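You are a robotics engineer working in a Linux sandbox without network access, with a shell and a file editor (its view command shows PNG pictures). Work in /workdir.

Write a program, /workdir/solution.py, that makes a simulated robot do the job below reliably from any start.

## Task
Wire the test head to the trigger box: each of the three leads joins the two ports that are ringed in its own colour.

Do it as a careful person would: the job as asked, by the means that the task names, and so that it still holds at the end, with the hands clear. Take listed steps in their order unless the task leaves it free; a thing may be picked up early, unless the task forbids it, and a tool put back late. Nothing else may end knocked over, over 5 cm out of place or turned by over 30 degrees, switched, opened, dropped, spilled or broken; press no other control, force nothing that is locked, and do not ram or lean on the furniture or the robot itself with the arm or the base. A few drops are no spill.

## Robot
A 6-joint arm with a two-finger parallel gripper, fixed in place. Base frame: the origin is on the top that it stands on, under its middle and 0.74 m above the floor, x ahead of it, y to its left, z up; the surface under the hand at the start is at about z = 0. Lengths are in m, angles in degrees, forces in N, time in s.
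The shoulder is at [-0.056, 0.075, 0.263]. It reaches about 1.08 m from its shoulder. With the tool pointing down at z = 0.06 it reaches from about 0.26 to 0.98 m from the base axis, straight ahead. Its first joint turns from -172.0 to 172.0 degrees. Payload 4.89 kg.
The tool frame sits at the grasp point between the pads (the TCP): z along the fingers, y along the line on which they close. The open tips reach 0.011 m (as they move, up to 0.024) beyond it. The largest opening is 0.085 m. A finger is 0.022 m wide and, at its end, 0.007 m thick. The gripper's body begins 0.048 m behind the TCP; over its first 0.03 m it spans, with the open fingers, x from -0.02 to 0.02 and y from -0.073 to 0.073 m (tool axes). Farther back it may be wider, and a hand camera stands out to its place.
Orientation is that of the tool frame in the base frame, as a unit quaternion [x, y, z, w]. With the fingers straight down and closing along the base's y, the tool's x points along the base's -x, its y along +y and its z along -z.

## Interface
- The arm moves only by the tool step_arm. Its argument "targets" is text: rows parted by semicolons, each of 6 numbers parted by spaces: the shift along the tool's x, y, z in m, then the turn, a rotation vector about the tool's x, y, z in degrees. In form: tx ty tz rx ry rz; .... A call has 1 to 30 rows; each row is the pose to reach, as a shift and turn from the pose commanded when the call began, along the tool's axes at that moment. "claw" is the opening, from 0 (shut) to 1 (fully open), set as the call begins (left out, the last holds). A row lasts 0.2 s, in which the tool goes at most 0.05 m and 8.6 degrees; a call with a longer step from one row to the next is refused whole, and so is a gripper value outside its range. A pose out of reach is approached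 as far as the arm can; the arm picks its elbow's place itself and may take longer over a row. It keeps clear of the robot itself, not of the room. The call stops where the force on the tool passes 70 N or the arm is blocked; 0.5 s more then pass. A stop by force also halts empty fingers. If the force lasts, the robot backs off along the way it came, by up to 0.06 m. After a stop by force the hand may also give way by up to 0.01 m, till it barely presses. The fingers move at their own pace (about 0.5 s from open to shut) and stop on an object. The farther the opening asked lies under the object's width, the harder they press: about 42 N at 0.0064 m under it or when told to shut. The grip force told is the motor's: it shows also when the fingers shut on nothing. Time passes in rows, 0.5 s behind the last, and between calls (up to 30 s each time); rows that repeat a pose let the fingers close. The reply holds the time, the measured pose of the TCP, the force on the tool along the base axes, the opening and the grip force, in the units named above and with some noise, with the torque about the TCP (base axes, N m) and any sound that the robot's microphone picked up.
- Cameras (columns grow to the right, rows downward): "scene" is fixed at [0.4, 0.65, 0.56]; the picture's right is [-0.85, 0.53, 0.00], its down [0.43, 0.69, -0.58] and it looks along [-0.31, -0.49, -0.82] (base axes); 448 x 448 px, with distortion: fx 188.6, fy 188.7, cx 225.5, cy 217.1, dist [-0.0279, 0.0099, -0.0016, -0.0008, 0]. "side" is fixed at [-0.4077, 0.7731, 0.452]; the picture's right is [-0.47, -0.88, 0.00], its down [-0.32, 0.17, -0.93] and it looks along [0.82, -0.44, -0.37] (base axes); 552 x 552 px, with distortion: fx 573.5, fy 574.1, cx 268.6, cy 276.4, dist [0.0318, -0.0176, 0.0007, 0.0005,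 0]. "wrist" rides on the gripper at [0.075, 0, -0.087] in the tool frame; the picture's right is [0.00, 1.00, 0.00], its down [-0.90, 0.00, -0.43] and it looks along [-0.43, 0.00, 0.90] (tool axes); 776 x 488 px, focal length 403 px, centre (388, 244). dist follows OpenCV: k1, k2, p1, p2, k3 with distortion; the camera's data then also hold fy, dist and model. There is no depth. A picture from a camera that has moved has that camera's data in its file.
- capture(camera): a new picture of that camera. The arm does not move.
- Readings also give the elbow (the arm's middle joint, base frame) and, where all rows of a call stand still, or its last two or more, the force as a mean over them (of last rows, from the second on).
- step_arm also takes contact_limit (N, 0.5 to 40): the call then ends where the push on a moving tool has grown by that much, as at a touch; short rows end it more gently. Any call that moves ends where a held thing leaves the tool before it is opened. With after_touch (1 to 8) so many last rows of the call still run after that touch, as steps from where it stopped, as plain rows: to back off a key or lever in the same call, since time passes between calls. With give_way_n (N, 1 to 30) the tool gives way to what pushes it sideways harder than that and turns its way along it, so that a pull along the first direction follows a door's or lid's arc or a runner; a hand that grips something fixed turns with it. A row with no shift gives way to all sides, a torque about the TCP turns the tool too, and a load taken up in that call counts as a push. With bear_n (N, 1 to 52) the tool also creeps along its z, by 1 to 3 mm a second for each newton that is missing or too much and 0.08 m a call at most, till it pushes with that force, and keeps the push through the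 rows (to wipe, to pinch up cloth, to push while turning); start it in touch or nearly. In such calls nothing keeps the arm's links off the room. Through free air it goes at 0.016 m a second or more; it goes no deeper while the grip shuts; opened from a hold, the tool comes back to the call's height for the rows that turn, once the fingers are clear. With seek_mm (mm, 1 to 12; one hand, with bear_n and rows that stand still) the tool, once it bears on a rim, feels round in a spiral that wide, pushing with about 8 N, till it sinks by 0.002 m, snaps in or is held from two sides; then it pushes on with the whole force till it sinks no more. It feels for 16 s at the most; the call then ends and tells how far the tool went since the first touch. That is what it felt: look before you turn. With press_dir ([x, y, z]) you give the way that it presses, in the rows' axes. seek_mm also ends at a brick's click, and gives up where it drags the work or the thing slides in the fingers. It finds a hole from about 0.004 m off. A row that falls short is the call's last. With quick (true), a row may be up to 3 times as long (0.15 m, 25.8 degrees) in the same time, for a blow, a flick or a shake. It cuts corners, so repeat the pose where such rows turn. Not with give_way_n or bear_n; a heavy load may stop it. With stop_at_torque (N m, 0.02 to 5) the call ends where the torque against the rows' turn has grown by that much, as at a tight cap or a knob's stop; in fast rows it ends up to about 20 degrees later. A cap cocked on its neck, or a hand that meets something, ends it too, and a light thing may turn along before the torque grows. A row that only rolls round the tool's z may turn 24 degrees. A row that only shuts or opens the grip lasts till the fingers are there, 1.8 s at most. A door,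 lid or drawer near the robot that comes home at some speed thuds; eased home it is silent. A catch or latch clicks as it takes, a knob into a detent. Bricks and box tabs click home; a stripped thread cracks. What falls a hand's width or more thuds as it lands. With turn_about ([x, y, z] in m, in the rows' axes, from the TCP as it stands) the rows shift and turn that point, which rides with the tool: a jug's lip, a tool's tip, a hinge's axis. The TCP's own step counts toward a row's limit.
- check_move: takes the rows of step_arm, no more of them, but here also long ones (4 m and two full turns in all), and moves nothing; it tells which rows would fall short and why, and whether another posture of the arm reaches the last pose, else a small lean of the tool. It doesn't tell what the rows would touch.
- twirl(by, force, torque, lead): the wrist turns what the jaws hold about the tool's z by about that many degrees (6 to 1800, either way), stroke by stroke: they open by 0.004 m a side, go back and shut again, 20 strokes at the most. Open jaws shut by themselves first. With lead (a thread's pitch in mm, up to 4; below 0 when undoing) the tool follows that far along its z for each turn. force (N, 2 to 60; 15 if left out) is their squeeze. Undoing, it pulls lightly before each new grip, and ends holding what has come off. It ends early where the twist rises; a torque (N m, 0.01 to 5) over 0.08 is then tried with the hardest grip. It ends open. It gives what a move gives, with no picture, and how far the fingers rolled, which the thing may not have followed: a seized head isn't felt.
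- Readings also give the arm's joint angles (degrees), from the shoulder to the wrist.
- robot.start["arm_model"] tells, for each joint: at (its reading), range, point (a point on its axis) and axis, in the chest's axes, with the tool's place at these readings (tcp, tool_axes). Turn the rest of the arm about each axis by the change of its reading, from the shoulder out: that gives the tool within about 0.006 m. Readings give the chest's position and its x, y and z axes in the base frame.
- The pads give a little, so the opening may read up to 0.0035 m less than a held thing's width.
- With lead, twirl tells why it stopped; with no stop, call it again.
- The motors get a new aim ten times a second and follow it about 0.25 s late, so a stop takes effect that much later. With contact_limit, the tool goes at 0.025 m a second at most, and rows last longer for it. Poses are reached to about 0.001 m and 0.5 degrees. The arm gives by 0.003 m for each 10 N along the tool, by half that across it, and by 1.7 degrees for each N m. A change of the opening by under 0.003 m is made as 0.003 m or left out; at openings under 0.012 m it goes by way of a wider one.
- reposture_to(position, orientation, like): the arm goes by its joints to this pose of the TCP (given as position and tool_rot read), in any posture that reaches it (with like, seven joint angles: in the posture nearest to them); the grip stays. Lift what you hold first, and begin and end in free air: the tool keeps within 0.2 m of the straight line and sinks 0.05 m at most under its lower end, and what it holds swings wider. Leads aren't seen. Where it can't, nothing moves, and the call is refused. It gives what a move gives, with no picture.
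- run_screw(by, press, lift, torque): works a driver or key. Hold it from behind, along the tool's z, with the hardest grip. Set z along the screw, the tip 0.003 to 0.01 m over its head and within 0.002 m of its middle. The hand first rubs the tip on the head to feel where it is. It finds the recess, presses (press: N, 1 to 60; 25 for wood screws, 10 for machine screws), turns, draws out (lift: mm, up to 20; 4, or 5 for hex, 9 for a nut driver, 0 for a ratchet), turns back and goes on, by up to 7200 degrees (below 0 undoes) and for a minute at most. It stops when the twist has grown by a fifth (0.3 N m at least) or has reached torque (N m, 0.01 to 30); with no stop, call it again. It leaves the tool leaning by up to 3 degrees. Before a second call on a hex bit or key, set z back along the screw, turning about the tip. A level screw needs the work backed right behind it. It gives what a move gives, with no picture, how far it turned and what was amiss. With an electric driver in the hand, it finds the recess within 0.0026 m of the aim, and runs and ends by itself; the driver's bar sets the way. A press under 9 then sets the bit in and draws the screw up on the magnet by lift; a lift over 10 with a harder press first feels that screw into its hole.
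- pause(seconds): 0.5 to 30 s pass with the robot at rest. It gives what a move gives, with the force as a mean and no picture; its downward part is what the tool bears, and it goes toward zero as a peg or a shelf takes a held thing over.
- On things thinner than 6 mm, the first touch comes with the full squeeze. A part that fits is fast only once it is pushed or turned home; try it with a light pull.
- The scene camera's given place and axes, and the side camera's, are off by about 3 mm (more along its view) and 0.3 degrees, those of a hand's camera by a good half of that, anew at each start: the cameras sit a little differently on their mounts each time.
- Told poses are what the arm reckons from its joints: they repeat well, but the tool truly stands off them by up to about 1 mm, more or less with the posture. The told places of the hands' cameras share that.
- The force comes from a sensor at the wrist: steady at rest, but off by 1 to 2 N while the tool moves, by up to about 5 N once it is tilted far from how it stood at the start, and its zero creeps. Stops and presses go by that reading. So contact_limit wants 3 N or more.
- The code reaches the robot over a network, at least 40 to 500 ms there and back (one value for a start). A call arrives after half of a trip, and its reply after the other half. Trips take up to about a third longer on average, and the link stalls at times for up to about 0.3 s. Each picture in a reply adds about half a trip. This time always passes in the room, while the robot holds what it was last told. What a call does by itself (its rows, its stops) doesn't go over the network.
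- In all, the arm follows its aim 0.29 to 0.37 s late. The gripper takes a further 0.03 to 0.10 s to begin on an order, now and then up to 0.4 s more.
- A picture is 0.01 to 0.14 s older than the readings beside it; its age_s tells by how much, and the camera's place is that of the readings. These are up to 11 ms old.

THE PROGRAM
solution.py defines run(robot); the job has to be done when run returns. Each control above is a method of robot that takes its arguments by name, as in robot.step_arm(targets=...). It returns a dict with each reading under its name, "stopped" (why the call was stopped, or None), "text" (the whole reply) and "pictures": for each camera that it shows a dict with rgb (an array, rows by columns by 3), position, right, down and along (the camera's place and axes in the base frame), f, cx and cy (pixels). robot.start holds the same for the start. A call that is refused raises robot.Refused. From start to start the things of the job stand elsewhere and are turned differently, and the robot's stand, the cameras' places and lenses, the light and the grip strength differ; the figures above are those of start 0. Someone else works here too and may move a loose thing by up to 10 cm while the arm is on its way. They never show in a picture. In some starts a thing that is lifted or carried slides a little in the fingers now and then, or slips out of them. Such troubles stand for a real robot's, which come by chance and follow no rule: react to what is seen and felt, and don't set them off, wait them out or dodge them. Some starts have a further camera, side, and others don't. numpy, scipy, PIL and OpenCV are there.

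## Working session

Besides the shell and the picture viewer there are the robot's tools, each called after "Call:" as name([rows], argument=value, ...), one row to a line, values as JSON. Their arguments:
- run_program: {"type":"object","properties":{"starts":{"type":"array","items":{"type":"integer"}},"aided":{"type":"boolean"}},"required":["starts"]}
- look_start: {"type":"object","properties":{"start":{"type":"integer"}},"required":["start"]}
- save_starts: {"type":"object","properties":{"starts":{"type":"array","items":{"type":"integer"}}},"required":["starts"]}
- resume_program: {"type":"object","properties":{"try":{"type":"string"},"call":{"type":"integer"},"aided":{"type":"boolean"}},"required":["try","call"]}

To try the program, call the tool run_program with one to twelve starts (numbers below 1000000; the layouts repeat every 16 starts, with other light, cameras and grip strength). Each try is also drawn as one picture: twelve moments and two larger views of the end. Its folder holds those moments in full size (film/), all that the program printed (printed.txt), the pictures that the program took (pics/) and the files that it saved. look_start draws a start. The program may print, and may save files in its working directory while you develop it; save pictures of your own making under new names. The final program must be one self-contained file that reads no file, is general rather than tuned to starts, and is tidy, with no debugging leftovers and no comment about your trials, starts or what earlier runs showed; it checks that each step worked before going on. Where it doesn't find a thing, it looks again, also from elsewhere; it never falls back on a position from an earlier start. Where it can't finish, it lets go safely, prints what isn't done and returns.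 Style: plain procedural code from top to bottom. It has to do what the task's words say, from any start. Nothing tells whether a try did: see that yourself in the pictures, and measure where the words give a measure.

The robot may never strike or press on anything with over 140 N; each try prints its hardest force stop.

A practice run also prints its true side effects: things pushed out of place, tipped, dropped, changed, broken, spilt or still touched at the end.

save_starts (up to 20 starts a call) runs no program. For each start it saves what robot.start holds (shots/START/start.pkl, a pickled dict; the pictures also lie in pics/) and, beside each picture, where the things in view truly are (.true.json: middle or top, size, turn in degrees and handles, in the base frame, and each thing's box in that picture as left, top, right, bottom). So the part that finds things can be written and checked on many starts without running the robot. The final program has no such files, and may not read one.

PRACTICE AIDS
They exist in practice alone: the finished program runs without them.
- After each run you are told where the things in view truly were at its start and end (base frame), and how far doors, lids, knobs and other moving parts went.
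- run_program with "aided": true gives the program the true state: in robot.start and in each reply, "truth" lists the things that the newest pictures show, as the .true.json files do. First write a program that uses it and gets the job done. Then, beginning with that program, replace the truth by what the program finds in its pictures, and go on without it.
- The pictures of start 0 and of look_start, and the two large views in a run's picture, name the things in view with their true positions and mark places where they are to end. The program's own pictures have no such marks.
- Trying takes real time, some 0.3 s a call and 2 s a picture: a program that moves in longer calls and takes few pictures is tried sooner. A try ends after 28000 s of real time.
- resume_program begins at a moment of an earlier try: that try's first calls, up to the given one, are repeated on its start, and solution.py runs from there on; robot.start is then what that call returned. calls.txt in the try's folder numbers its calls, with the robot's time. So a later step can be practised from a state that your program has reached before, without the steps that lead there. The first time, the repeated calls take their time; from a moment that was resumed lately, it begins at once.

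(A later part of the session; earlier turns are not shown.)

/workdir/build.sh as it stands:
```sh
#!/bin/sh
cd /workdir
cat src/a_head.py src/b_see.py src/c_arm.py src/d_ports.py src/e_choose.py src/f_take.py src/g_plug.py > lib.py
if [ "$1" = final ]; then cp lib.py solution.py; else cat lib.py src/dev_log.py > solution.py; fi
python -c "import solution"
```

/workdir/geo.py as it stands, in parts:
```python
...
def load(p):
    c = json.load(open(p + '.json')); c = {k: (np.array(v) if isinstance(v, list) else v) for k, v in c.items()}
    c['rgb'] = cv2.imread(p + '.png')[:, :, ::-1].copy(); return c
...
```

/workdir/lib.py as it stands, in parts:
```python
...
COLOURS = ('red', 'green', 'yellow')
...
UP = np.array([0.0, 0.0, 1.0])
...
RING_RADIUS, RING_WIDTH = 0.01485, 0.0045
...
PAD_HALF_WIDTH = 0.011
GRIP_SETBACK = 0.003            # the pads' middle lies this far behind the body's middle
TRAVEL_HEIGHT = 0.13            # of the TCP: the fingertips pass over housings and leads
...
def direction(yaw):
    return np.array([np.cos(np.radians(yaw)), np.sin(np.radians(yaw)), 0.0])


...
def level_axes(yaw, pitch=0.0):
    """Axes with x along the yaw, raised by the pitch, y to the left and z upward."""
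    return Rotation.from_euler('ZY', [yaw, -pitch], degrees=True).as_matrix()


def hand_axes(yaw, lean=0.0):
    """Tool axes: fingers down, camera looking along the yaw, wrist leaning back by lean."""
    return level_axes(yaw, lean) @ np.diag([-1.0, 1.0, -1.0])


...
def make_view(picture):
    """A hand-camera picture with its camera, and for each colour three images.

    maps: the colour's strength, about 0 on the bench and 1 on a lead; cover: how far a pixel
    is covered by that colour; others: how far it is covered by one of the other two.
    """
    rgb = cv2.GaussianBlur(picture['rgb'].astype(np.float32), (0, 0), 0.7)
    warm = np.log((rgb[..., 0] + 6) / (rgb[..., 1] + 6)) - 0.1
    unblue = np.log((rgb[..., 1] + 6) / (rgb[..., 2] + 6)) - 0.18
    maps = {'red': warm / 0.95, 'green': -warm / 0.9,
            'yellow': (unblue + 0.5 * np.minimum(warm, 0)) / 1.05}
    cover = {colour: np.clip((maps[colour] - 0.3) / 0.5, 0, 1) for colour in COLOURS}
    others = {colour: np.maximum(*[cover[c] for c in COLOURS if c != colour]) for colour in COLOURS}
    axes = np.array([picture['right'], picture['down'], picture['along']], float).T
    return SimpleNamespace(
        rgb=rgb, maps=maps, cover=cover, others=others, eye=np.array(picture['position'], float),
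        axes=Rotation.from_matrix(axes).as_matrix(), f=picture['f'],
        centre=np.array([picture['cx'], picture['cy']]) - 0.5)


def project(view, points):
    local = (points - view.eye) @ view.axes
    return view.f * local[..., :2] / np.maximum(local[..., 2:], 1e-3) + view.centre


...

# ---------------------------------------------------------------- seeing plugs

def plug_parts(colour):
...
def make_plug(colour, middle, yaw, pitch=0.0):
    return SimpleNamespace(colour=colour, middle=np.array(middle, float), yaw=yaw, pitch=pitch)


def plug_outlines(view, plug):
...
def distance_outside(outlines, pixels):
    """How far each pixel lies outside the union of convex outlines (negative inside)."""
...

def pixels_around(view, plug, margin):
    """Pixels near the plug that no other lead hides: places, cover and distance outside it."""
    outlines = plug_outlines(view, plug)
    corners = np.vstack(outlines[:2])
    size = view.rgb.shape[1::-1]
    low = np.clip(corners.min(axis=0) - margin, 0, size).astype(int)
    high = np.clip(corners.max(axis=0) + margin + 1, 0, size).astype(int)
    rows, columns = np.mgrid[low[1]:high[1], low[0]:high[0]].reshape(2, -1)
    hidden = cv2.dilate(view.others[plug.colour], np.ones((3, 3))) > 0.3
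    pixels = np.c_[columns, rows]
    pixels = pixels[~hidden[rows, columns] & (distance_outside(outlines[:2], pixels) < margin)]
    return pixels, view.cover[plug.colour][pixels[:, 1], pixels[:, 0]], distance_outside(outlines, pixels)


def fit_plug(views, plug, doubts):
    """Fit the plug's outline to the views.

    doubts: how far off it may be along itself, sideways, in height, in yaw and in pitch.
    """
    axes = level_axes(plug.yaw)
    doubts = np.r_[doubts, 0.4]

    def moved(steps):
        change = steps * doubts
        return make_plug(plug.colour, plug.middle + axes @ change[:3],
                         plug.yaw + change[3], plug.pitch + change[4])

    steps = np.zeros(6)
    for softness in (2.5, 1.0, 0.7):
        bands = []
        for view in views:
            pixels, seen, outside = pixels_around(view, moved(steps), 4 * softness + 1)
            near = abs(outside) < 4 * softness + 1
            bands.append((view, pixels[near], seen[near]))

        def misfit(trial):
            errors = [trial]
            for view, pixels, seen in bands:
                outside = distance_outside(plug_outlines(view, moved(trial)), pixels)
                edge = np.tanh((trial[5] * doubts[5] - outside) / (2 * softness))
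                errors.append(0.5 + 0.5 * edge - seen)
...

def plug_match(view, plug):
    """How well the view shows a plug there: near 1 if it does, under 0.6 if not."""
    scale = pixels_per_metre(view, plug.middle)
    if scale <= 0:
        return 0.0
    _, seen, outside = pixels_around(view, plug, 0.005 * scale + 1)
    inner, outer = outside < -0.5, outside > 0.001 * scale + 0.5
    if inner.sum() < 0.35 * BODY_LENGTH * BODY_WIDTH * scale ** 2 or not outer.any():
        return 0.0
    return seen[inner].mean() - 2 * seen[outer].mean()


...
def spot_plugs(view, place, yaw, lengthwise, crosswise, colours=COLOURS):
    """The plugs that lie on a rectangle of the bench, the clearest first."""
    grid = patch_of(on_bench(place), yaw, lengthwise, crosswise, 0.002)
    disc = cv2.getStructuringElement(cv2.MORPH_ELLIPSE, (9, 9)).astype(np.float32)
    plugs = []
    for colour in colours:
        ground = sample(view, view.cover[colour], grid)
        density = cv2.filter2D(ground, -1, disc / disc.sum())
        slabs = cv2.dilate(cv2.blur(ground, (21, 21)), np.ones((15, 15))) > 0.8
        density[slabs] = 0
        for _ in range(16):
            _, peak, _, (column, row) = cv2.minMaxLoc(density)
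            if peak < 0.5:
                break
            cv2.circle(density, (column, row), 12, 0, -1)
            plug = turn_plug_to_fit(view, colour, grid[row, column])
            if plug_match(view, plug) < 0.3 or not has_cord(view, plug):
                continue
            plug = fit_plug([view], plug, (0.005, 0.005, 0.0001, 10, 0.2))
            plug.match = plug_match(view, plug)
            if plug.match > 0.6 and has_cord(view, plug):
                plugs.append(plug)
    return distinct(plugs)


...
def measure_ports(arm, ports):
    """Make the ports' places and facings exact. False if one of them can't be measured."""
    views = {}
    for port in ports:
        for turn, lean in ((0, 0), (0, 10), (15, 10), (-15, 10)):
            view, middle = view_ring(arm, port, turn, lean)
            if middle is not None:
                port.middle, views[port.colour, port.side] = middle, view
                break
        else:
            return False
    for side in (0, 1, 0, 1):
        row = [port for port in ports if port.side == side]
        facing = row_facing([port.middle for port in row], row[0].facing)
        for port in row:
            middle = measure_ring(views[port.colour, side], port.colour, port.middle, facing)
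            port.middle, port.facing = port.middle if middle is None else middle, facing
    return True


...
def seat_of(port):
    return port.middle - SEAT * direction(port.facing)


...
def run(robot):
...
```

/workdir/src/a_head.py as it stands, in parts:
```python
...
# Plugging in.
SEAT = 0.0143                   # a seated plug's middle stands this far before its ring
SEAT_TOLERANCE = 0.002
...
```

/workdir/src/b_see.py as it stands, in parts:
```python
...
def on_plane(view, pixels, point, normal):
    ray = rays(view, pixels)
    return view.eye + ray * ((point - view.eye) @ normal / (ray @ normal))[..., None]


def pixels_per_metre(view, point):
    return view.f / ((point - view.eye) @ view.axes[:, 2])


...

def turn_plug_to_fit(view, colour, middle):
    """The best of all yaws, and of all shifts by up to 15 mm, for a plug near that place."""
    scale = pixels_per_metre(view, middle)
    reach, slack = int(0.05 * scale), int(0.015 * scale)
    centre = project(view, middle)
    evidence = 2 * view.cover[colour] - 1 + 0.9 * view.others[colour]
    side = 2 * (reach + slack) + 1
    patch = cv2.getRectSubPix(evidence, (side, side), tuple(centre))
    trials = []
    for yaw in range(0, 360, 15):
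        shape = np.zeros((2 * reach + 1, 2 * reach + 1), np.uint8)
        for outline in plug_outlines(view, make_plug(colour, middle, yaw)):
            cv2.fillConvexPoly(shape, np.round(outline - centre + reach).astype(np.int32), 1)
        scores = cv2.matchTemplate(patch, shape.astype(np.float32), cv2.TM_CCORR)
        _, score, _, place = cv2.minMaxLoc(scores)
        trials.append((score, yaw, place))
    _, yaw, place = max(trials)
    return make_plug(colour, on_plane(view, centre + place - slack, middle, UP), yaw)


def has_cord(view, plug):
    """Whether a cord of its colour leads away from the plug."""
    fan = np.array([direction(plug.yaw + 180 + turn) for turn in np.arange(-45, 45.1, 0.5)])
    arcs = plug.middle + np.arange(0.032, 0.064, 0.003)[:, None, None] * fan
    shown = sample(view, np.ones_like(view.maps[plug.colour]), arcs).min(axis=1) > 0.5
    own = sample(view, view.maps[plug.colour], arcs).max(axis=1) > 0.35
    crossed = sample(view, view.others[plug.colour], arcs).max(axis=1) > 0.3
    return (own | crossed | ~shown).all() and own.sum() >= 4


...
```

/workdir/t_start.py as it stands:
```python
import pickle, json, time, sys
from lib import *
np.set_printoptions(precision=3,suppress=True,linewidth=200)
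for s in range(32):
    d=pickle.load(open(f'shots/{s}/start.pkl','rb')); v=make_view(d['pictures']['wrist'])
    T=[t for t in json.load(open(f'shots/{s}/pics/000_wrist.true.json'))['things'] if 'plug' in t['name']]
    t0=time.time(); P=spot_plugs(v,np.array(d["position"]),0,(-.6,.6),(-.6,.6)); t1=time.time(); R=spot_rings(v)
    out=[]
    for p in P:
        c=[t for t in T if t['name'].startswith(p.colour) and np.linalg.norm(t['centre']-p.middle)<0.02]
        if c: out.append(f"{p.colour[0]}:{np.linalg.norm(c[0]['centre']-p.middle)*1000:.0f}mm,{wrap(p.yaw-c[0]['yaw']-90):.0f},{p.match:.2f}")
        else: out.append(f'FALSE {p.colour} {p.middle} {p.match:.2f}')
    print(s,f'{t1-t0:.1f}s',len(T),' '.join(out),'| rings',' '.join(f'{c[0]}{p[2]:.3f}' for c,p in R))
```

View /workdir/v/a.png

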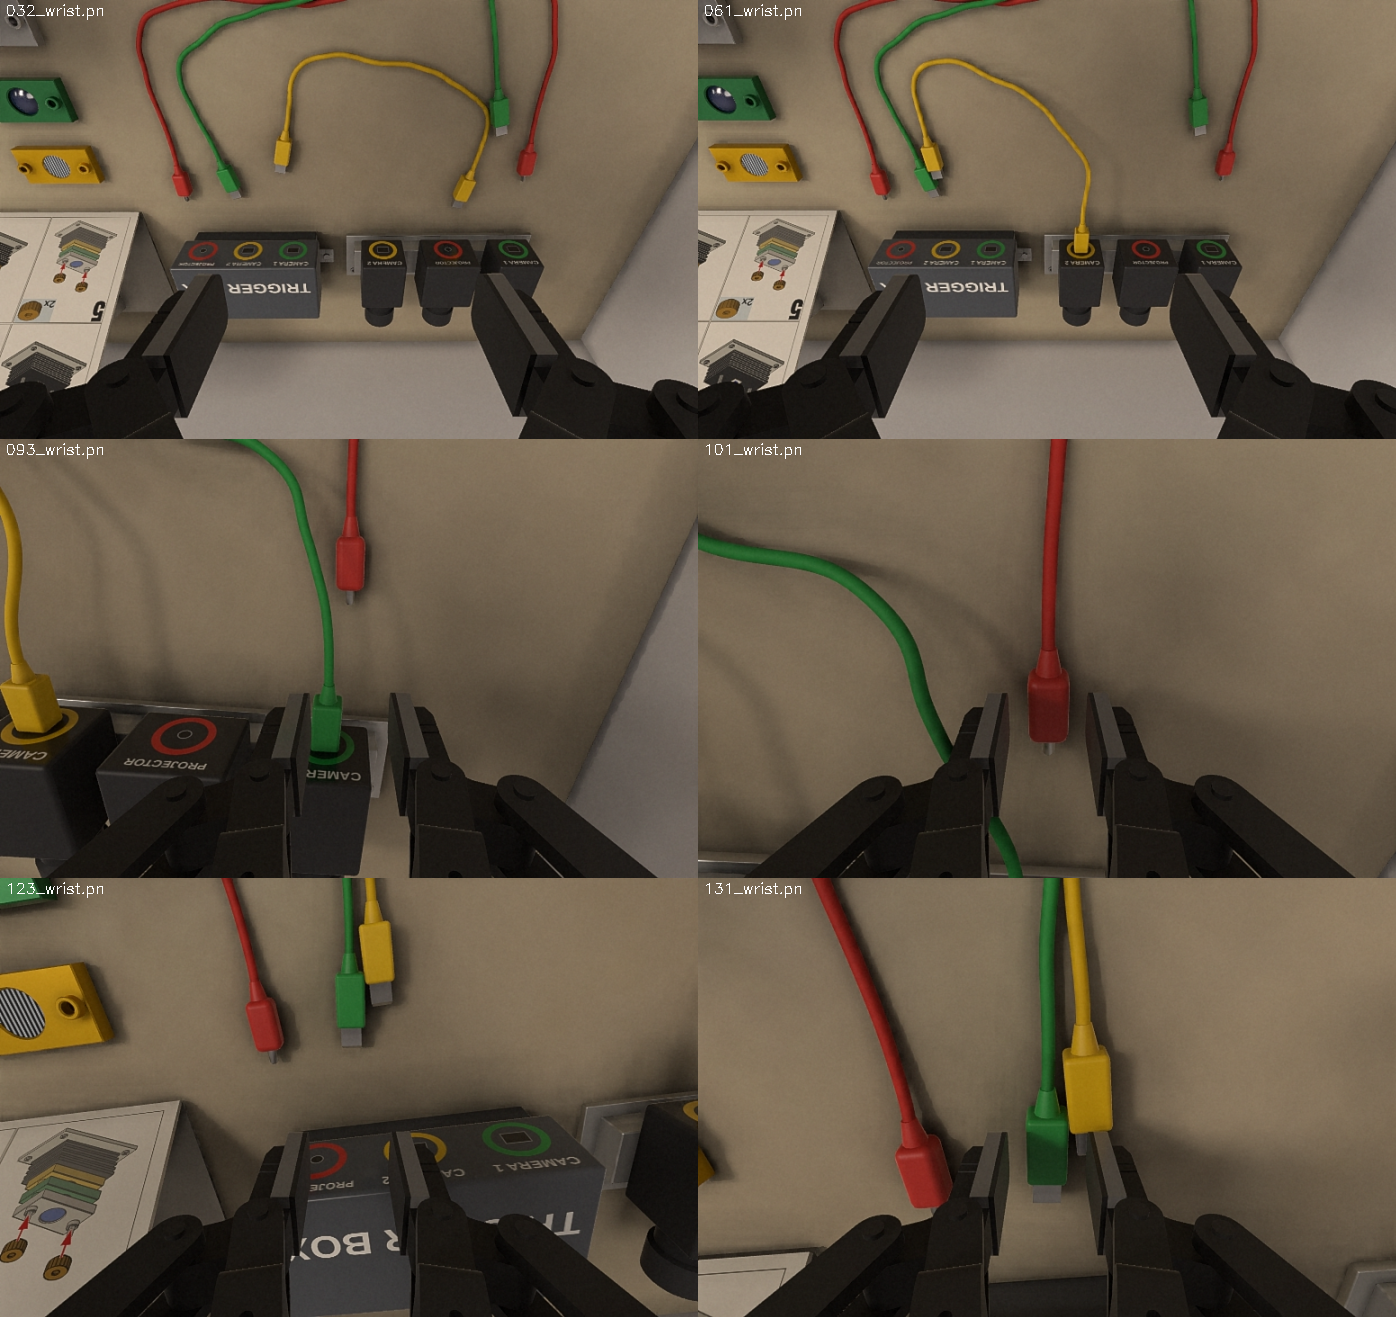

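```bash
cd /workdir && cp lib.py lib_old.py && python - <<'EOF'
s=open('src/b_see.py').read()
old=s[s.index('def pixels_around'):s.index('def plug_match')]
s=s.replace(old,'''def pixels_around(view, plug, margin):
    """Pixels near the plug that nothing hides: their places, cover and distance outside it."""
    outlines = plug_outlines(view, plug)
    corners = np.vstack(outlines[:2])
    size = view.rgb.shape[1::-1]
    low = np.clip(corners.min(axis=0) - margin, 0, size).astype(int)
    high = np.clip(corners.max(axis=0) + margin + 1, 0, size).astype(int)
    rows, columns = np.mgrid[low[1]:high[1], low[0]:high[0]].reshape(2, -1)
    pixels = np.c_[columns, rows][~view.hidden[plug.colour][rows, columns]]
    outside = distance_outside(outlines[:2], pixels)
    pixels, outside = pixels[outside < margin], outside[outside < margin]
    outside = np.minimum(outside, distance_outside(outlines[2:], pixels))
    return pixels, view.cover[plug.colour][pixels[:, 1], pixels[:, 0]], outside


def fit_plug(view, plug, doubts):
    """Fit the plug's outline, which may be swollen by a fraction of a pixel, to the view.

    doubts: how far off it may be along itself, sideways, in height, in yaw and in pitch.
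    """
    axes = level_axes(plug.yaw)

    def moved(steps):
        change = steps[:5] * doubts
        return make_plug(plug.colour, plug.middle + axes @ change[:3],
                         plug.yaw + change[3], plug.pitch + change[4])

    steps = np.zeros(6)
    for softness in (2.5, 2.5, 1.5, 1.0, 0.7):
        pixels, seen, outside = pixels_around(view, moved(steps), 4 * softness + 1)
        near = abs(outside) < 4 * softness + 1
        pixels, seen, outside = pixels[near], seen[near], outside[near] - 0.4 * steps[5]
        shifted = [distance_outside(plug_outlines(view, moved(steps + nudge)), pixels) - 0.4 * steps[5]
                   for nudge in 0.02 * np.eye(5, 6)]
        slopes = np.c_[(np.array(shifted) - outside).T / 0.02, np.full(len(pixels), -0.4)]
        change = np.zeros(6)
        for _ in range(5):
            edge = np.tanh(-(outside + slopes @ change) / (2 * softness))
            gradient = slopes * ((edge ** 2 - 1) / (4 * softness))[:, None]
            change -= np.linalg.solve(gradient.T @ gradient + np.eye(6),
                                      gradient.T @ (0.5 + 0.5 * edge - seen) + steps + change)
        steps = steps + change
    return moved(steps)


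''')
s=s.replace('fit_plug([view]','fit_plug(view')
s=s.replace('''    axes = np.array([picture['right']''','''    hidden = {colour: cv2.dilate(others[colour], np.ones((3, 3))) > 0.3 for colour in COLOURS}
    axes = np.array([picture['right']''')
s=s.replace('''        rgb=rgb, maps=maps, cover=cover, others=others, eye=np.array(picture['position'], float),
        axes=Rotation.from_matrix(axes).as_matrix(), f=picture['f'],
        centre=np.array([picture['cx'], picture['cy']]) - 0.5)''','''        rgb=rgb, maps=maps, cover=cover, others=others, hidden=hidden,
        eye=np.array(picture['position'], float), axes=Rotation.from_matrix(axes).as_matrix(),
        f=picture['f'], centre=np.array([picture['cx'], picture['cy']]) - 0.5)''')
s=s.replace('''    """A hand-camera picture with its camera, and for each colour three images.

    maps: the colour's strength, about 0 on the bench and 1 on a lead; cover: how far a pixel
    is covered by that colour; others: how far it is covered by one of the other two.
    """''','''    """A hand-camera picture with its camera, and for each colour four images.

    maps: the colour's strength, about 0 on the bench and 1 on a lead; cover: how far a pixel
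    is covered by that colour; others: how far it is covered by one of the other two;
    hidden: where a plug of that colour may be hidden.
    """''')
s=s.replace('''# ---------------------------------------------------------------- seeing plugs
''','''def hide_ring(view, port):
    """Keep a port's ring from being taken for a part of the plug that stands in it."""
    turns = np.linspace(0, 2 * np.pi, 40)[:, None]
    spokes = np.cos(turns) * direction(port.facing + 90) + np.sin(turns) * UP
    rim = project(view, port.middle + (RING_RADIUS + RING_WIDTH) * spokes)
    mask = cv2.fillConvexPoly(np.zeros(view.rgb.shape[:2], np.uint8), np.round(rim).astype(np.int32), 1)
    view.hidden[port.colour] |= cv2.dilate(mask, np.ones((7, 7))) > 0


# ---------------------------------------------------------------- seeing plugs
''')
open('src/b_see.py','w').write(s)
for f in ('src/f_take.py','src/g_plug.py'):
    s=open(f).read().replace('fit_plug([view]','fit_plug(view'); open(f,'w').write(s)
s=open('src/a_head.py').read()
s=s.replace('''    return Rotation.from_euler('ZY', [yaw, -pitch], degrees=True).as_matrix()''','''    level, tilt = direction(yaw), np.radians(pitch)
    return np.array([level * np.cos(tilt) + UP * np.sin(tilt), direction(yaw + 90),
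                     UP * np.cos(tilt) - level * np.sin(tilt)]).T''')
s=s.replace('GRIP_SETBACK = 0.003 ','GRIP_SETBACK = 0.005 ')
open('src/a_head.py','w').write(s)
s=open('src/g_plug.py').read()
s=s.replace('''        for port in row:
            seen''','''        for port in row:
            hide_ring(view, port)
            seen''')
open('src/g_plug.py','w').write(s)
EOF
./build.sh; python t_start.py | cut -c1-130
cat > t_chk.py <<'EOF'
import glob, geo, lib_old, time
from lib import *
np.set_printoptions(precision=1,suppress=True)
print(np.abs(lib_old.level_axes(33,21)-level_axes(33,21)).max())
F=sorted(glob.glob('runs/011_start32/pics/*_wrist.png'))
P=np.array([[398.7,694.6,50.],[398.7,614.8,49.7],[398.4,534.9,50.1],[399.2,424.6,49.5],[399.1,369.8,49.8],[399.2,314.6,49.6]])/1000
C='green red yellow green yellow red'.split()
for f in F[-4:]:
    v=make_view(geo.load(f[:-4])); v.eye=v.eye+hand_axes(0)@np.array([2.6,.1,-2.1])/1000
    print(f,v.eye*1000)
    for p,c in zip(P,C):
        if abs(p[1]-v.eye[1])>0.09 or v.eye[2]>0.3: continue
        port=SimpleNamespace(middle=p,colour=c,facing=0); hide_ring(v,port); t=time.time()
        for d in (0,0.0035,-0.0035):
            s=fit_plug(v,make_plug(c,seat_of(port)+[d,0,0],0),(0.004, 0.001, 0.0002, 2, 0.5))
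            print('  ',c,(s.middle-seat_of(port))*1000,round(plug_match(v,s),2),round(time.time()-t,2))
EOF
python t_chk.py
```

```text
0 4.1s 6 r:3mm,1,0.99 y:3mm,0,0.98 r:1mm,-1,0.98 y:3mm,-0,0.97 g:2mm,0,0.96 g:1mm,-2,0.90 | rings r0.043 g0.049 y0.040 y0.053
1 3.7s 6 r:2mm,0,0.99 r:3mm,2,0.99 y:4mm,1,0.98 y:4mm,3,0.98 g:4mm,-1,0.97 g:2mm,1,0.97 | rings 
2 3.4s 6 r:2mm,-0,0.98 y:1mm,-1,0.96 y:1mm,1,0.96 g:1mm,0,0.93 | rings r0.051 r0.059 g0.043 g0.057 y0.051 y0.052
3 3.2s 6 y:4mm,0,0.97 r:3mm,-1,0.97 g:2mm,-2,0.94 y:3mm,-2,0.94 | rings r0.053 r0.046 g0.046 y0.056 y0.053
4 0.7s 6  | rings 
5 0.3s 6  | rings 
6 2.7s 6 r:3mm,0,0.98 r:2mm,3,0.96 y:4mm,0,0.96 y:4mm,1,0.94 g:4mm,1,0.94 g:4mm,3,0.90 | rings r0.038 g0.035 y0.042
7 4.4s 6 r:4mm,1,0.99 y:5mm,1,0.98 r:4mm,-1,0.98 y:5mm,0,0.97 g:4mm,1,0.95 g:4mm,-1,0.92 | rings r0.039 g0.041 g0.041 y0.038 y0.03
8 1.2s 6 g:2mm,2,0.94 g:2mm,-0,0.93 y:1mm,1,0.88 y:3mm,0,0.79 | rings 
9 2.6s 6 r:5mm,-0,0.99 r:2mm,1,0.99 g:2mm,0,0.97 g:5mm,-1,0.97 y:3mm,1,0.95 y:3mm,-1,0.94 | rings r0.044 r0.041 g0.048 g0.040 y0.0
10 3.6s 6 g:4mm,1,0.97 g:5mm,-2,0.95 r:4mm,2,0.95 r:4mm,-1,0.93 y:4mm,1,0.93 y:4mm,-1,0.92 | rings r0.036 g0.042 g0.031 y0.046 y0.
11 4.5s 6 r:3mm,-1,0.98 r:5mm,2,0.98 y:4mm,2,0.96 g:4mm,2,0.95 y:4mm,1,0.93 g:3mm,0,0.93 | rings r0.048 g0.042 g0.045 y0.047
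12 3.5s 6 r:2mm,1,0.97 y:2mm,1,0.91 g:6mm,1,0.90 g:4mm,3,0.87 | rings 
13 5.4s 6 g:1mm,0,0.96 g:2mm,1,0.95 y:1mm,1,0.94 | rings r0.009
14 1.9s 6 y:2mm,0,0.96 g:2mm,0,0.95 g:4mm,-1,0.91 FALSE green [ 0.33  -0.267  0.007] 0.72 | rings 
15 5.1s 6 g:2mm,-0,0.98 g:2mm,1,0.98 r:1mm,2,0.97 r:1mm,-1,0.95 y:2mm,0,0.93 y:2mm,-1,0.90 | rings r0.032 r0.038 g0.032 g0.040 y0.
16 5.5s 6 g:4mm,-3,0.98 g:2mm,1,0.98 r:1mm,1,0.96 y:3mm,-1,0.96 r:5mm,-1,0.96 y:1mm,1,0.96 | rings r0.056 g0.052 y0.052 y0.054
17 3.6s 6 r:2mm,0,0.95 r:3mm,2,0.95 g:4mm,-0,0.94 g:3mm,0,0.93 y:4mm,2,0.91 y:3mm,1,0.90 | rings 
18 5.0s 6 g:3mm,1,0.94 g:2mm,-2,0.94 y:4mm,1,0.91 r:3mm,-2,0.90 y:2mm,-1,0.89 | rings r0.051 r0.049 g0.050 g0.058 y0.053 y0.064
19 5.0s 6 r:4mm,-1,0.97 r:3mm,0,0.97 y:3mm,-0,0.96 y:4mm,-1,0.96 g:3mm,1,0.95 | rings r0.054 g0.048 y0.049
20 2.9s 6 y:8mm,1,0.97 | rings 
21 2.3s 6  | rings 
22 3.8s 6 r:2mm,0,0.98 r:3mm,3,0.97 y:3mm,0,0.96 g:3mm,1,0.96 | rings r0.051 g0.048 y0.042 y0.048
23 0.3s 6  | rings 
24 4.3s 6 r:3mm,1,0.97 y:5mm,1,0.95 g:4mm,1,0.94 r:3mm,4,0.94 y:4mm,3,0.92 g:4mm,2,0.92 | rings 
25 0.1s 6  | rings 
26 5.1s 6 r:2mm,2,0.98 y:1mm,1,0.98 r:1mm,-0,0.97 g:1mm,1,0.97 y:2mm,-1,0.97 g:2mm,-1,0.96 | rings r0.051 g0.038 g0.045 y0.044 y0.
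27 5.1s 6 g:2mm,1,0.98 r:1mm,1,0.98 g:2mm,-1,0.97 y:3mm,1,0.97 y:3mm,0,0.96 r:3mm,-1,0.96 | rings r0.044 r0.055 g0.044 g0.047 y0.0
28 2.9s 6 r:4mm,4,0.99 r:3mm,1,0.98 y:3mm,2,0.98 y:3mm,1,0.96 g:5mm,-0,0.95 g:5mm,2,0.95 | rings r0.034
29 4.3s 6 r:1mm,1,0.99 g:2mm,-0,0.97 y:4mm,-1,0.96 | rings r0.051 g0.065 g0.048 y0.058 y0.047
30 5.0s 6 r:4mm,1,0.99 y:6mm,1,0.96 r:4mm,3,0.96 y:5mm,1,0.94 g:6mm,-1,0.91 g:6mm,1,0.90 | rings 
31 4.7s 6 g:4mm,0,0.99 g:5mm,1,0.97 r:3mm,-0,0.96 y:5mm,0,0.96 y:5mm,0,0.94 | rings r0.038 r0.032 g0.026 g0.038 y0.033 y0.027
2.220446049250313e-16
runs/011_start32/pics/335_wrist.png [218.1 360.7 131.9]
   green [0. 0. 0.] 0.0 0.02
   green [3.5 0.  0. ] 0.0 0.03
   green [-3.5  0.   0. ] 0.0 0.05
   yellow [0. 0. 0.] 0.0 0.02
   yellow [3.5 0.  0. ] 0.0 0.03
   yellow [-3.5  0.   0. ] 0.0 0.05
   red [0. 0. 0.] 0.0 0.02
   red [3.5 0.  0. ] 0.0 0.03
   red [-3.5  0.   0. ] 0.0 0.05
runs/011_start32/pics/340_wrist.png [111.2 492.7 391.8]
runs/011_start32/pics/343_wrist.png [336.3 615.  221.5]
   green [-0.5  0.3 -0. ] 0.97 0.08
   green [-0.4  0.3 -0. ] 0.98 0.16
   green [-0.6  0.3 -0. ] 0.97 0.24
   red [-0.4 -0.2 -0. ] 0.99 0.07
   red [ 0.1 -0.2 -0. ] 0.99 0.14
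   red [-0.9 -0.2 -0. ] 0.99 0.21
   yellow [-0.3 -0.8 -0. ] 0.98 0.08
   yellow [-0.2 -0.8 -0. ] 0.98 0.16
   yellow [-0.4 -0.8 -0. ] 0.98 0.24
runs/011_start32/pics/346_wrist.png [336.7 369.7 221.8]
   green [ 3.9 -0.1 -0.1] 0.0 0.07
   green [ 7.9 -0.  -0.1] 0.0 0.14
   green [-0.1 -0.1 -0.1] 0.0 0.22
   yellow [ 3.5  0.3 -0.1] 0.0 0.06
   yellow [ 7.7  0.3 -0.1] 0.0 0.15
   yellow [-0.1  0.1 -0.1] 0.0 0.24
   red [-1.  -0.9 -0. ] 0.98 0.09
   red [-0.6 -0.9 -0. ] 0.99 0.19
   red [-1.3 -0.9 -0. ] 0.98 0.28
```

```bash
cd /workdir && cat > t_prof.py <<'EOF'
import glob, geo, cProfile, pstats, time
from lib import *
pic=geo.load('runs/011_start32/pics/032_wrist')
def f():
    v=make_view(pic); return spot_plugs(v,np.array([.399,.5,.05]),0,(-0.42, -0.02), (-0.45, 0.45))
t=time.process_time(); print(len(f()), time.process_time()-t)
cProfile.run('f()','/tmp/p'); pstats.Stats('/tmp/p').sort_stats('cumtime').print_stats(14)
EOF
python t_prof.py | cut -c1-150; nproc; python -c "import numpy; numpy.show_config()" | grep -i -m3 blas
```

```text
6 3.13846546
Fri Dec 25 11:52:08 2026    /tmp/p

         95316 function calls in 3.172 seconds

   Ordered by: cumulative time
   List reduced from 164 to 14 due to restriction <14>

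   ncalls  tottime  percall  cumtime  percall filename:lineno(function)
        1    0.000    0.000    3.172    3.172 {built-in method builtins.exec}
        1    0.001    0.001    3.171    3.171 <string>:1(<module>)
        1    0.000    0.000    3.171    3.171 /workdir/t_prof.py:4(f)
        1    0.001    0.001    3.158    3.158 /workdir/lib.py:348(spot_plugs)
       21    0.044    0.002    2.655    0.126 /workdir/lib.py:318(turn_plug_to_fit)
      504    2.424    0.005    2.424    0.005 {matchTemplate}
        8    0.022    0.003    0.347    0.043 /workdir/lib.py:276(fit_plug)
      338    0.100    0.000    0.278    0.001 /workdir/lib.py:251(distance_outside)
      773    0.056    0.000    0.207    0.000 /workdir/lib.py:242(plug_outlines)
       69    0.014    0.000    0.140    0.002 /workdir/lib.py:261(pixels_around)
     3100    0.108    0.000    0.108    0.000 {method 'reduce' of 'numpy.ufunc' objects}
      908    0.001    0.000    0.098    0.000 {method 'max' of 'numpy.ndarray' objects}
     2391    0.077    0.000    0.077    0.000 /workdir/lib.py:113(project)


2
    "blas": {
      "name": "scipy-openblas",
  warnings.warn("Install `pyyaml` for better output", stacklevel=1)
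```

```bash
cd /workdir && python - <<'EOF'
s=open('src/b_see.py').read()
old=s[s.index('def turn_plug_to_fit'):s.index('def has_cord')]
s=s.replace(old,'''def turn_plug_to_fit(view, colour, middle):
    """The best of all yaws, and of all shifts by up to 15 mm, for a plug near that place."""
    cell = 0.0016 * pixels_per_metre(view, middle)
    reach, slack = 27, 9
    centre = project(view, middle)
    line = cell * np.arange(-reach - slack, reach + slack + 1)
    columns, rows = np.float32(np.meshgrid(centre[0] + line, centre[1] + line))
    own, others = (cv2.remap(image[colour], columns, rows, cv2.INTER_LINEAR)
                   for image in (view.cover, view.others))
    trials = []
    for yaw in range(0, 360, 15):
        shape = np.zeros((2 * reach + 1, 2 * reach + 1), np.float32)
        for outline in plug_outlines(view, make_plug(colour, middle, yaw)):
            cv2.fillConvexPoly(shape, np.round((outline - centre) / cell + reach).astype(np.int32), 1)
        _, score, _, place = cv2.minMaxLoc(cv2.matchTemplate(2 * own - 1 + 0.9 * others, shape, cv2.TM_CCORR))
        trials.append((score, yaw, place))
    _, yaw, place = max(trials)
    return make_plug(colour, on_plane(view, centre + cell * (np.array(place) - slack), middle, UP), yaw)


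''')
open('src/b_see.py','w').write(s)
s=open('src/a_head.py').read()
s=s.replace('SEAT = 0.0143 ','SEAT = 0.0148 ')
open('src/a_head.py','w').write(s)
EOF
./build.sh; python t_prof.py | cut -c1-150 | head -16; python t_start.py | cut -c1-130
```

```text
6 2.3040721360000003
Fri Dec 25 11:52:34 2026    /tmp/p

         95736 function calls in 2.210 seconds

   Ordered by: cumulative time
   List reduced from 164 to 14 due to restriction <14>

   ncalls  tottime  percall  cumtime  percall filename:lineno(function)
        1    0.000    0.000    2.210    2.210 {built-in method builtins.exec}
        1    0.001    0.001    2.210    2.210 <string>:1(<module>)
        1    0.000    0.000    2.209    2.209 /workdir/t_prof.py:4(f)
        1    0.001    0.001    2.192    2.192 /workdir/lib.py:348(spot_plugs)
       21    0.034    0.002    1.671    0.080 /workdir/lib.py:318(turn_plug_to_fit)
      504    1.455    0.003    1.455    0.003 {matchTemplate}
        8    0.024    0.003    0.373    0.047 /workdir/lib.py:276(fit_plug)
0 2.8s 6 r:3mm,0,0.99 y:3mm,0,0.98 r:1mm,-1,0.98 y:3mm,-0,0.97 g:2mm,0,0.96 g:1mm,-2,0.90 | rings r0.043 g0.049 y0.040 y0.053
1 2.6s 6 r:2mm,0,0.99 r:3mm,2,0.99 y:4mm,1,0.98 y:4mm,3,0.98 g:4mm,-1,0.97 g:2mm,1,0.97 | rings 
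2 3.1s 6 r:2mm,-0,0.98 y:1mm,-1,0.96 y:1mm,1,0.96 g:1mm,0,0.93 | rings r0.051 r0.059 g0.043 g0.057 y0.051 y0.052
3 2.7s 6 y:4mm,0,0.97 r:3mm,-1,0.97 g:2mm,-2,0.94 y:3mm,-2,0.94 | rings r0.053 r0.046 g0.046 y0.056 y0.053
4 0.4s 6  | rings 
5 0.2s 6  | rings 
6 1.9s 6 r:3mm,0,0.98 r:2mm,3,0.96 y:4mm,0,0.96 y:4mm,1,0.94 g:4mm,1,0.94 g:4mm,3,0.90 | rings r0.038 g0.035 y0.042
7 2.9s 6 r:4mm,1,0.99 y:5mm,1,0.98 r:4mm,-1,0.98 y:5mm,0,0.97 g:4mm,1,0.95 g:4mm,-1,0.91 | rings r0.039 g0.041 g0.041 y0.038 y0.03
8 0.9s 6 g:2mm,2,0.94 g:2mm,-0,0.93 y:1mm,1,0.88 y:3mm,0,0.79 | rings 
9 1.6s 6 r:5mm,-0,0.99 r:2mm,1,0.99 g:2mm,0,0.97 g:5mm,-1,0.97 y:3mm,1,0.95 y:3mm,-1,0.94 | rings r0.044 r0.041 g0.048 g0.040 y0.0
10 2.4s 6 g:4mm,1,0.97 g:5mm,-2,0.95 r:4mm,2,0.95 r:4mm,-1,0.93 y:4mm,1,0.93 y:4mm,-1,0.92 | rings r0.036 g0.042 g0.031 y0.046 y0.
11 2.8s 6 r:3mm,-1,0.98 r:5mm,2,0.98 y:4mm,2,0.96 g:4mm,2,0.95 y:4mm,1,0.93 g:3mm,0,0.93 | rings r0.048 g0.042 g0.045 y0.047
12 2.3s 6 r:2mm,1,0.97 r:2mm,7,0.95 y:2mm,1,0.92 g:6mm,1,0.90 g:4mm,3,0.87 | rings 
13 2.9s 6 g:1mm,0,0.96 g:2mm,1,0.96 y:1mm,1,0.94 | rings r0.009
14 1.2s 6 y:2mm,0,0.96 g:2mm,0,0.94 g:4mm,-1,0.91 FALSE green [ 0.331 -0.267  0.008] 0.72 | rings 
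15 2.6s 6 g:2mm,-0,0.98 g:2mm,1,0.98 r:1mm,2,0.97 r:1mm,-1,0.95 y:2mm,0,0.93 y:2mm,-1,0.90 | rings r0.032 r0.038 g0.032 g0.040 y0.
16 2.9s 6 g:4mm,-3,0.98 g:2mm,1,0.98 r:1mm,1,0.96 y:3mm,-1,0.96 r:5mm,-1,0.96 y:1mm,1,0.96 | rings r0.056 g0.052 y0.052 y0.054
17 1.8s 6 r:3mm,3,0.95 r:2mm,0,0.95 g:4mm,-0,0.94 g:3mm,0,0.93 y:4mm,2,0.91 y:3mm,1,0.90 | rings 
18 3.3s 6 g:3mm,1,0.94 g:2mm,-2,0.94 y:4mm,1,0.91 r:3mm,-2,0.90 y:2mm,-1,0.89 | rings r0.051 r0.049 g0.050 g0.058 y0.053 y0.064
19 2.4s 6 r:4mm,-1,0.97 r:3mm,0,0.97 y:3mm,-0,0.96 y:4mm,-1,0.96 g:3mm,1,0.95 | rings r0.054 g0.048 y0.049
20 1.6s 6 y:8mm,1,0.97 FALSE yellow [0.36  0.128 0.008] 0.70 FALSE yellow [0.36  0.181 0.007] 0.66 | rings 
21 1.0s 6  | rings 
22 1.7s 6 r:2mm,0,0.98 r:3mm,3,0.97 y:3mm,0,0.96 g:3mm,1,0.96 | rings r0.051 g0.048 y0.042 y0.048
23 0.1s 6  | rings 
24 2.1s 6 r:3mm,1,0.97 y:5mm,1,0.95 g:4mm,1,0.94 r:3mm,4,0.94 y:4mm,3,0.92 g:4mm,2,0.92 | rings 
25 0.1s 6  | rings 
26 2.7s 6 r:2mm,2,0.98 y:1mm,1,0.98 r:1mm,-0,0.97 y:2mm,-1,0.97 g:1mm,1,0.97 g:2mm,-1,0.96 | rings r0.051 g0.038 g0.045 y0.044 y0.
27 2.5s 6 g:2mm,1,0.98 r:1mm,1,0.98 g:2mm,-1,0.97 y:3mm,1,0.97 y:3mm,0,0.96 r:3mm,-1,0.96 | rings r0.044 r0.055 g0.044 g0.047 y0.0
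28 1.6s 6 r:4mm,3,0.98 r:3mm,1,0.98 y:3mm,2,0.98 y:3mm,1,0.96 g:5mm,-0,0.95 g:5mm,2,0.95 | rings r0.034
29 2.5s 6 r:1mm,1,0.99 g:2mm,-0,0.97 y:4mm,-1,0.96 | rings r0.051 g0.065 g0.048 y0.058 y0.047
30 2.5s 6 r:4mm,1,0.99 y:6mm,1,0.96 r:4mm,3,0.96 y:5mm,1,0.94 g:6mm,-1,0.90 g:6mm,1,0.90 | rings 
31 2.5s 6 g:4mm,0,0.99 g:5mm,1,0.97 r:3mm,-0,0.96 y:5mm,0,0.96 y:5mm,0,0.94 | rings r0.038 r0.032 g0.026 g0.038 y0.033 y0.027
```

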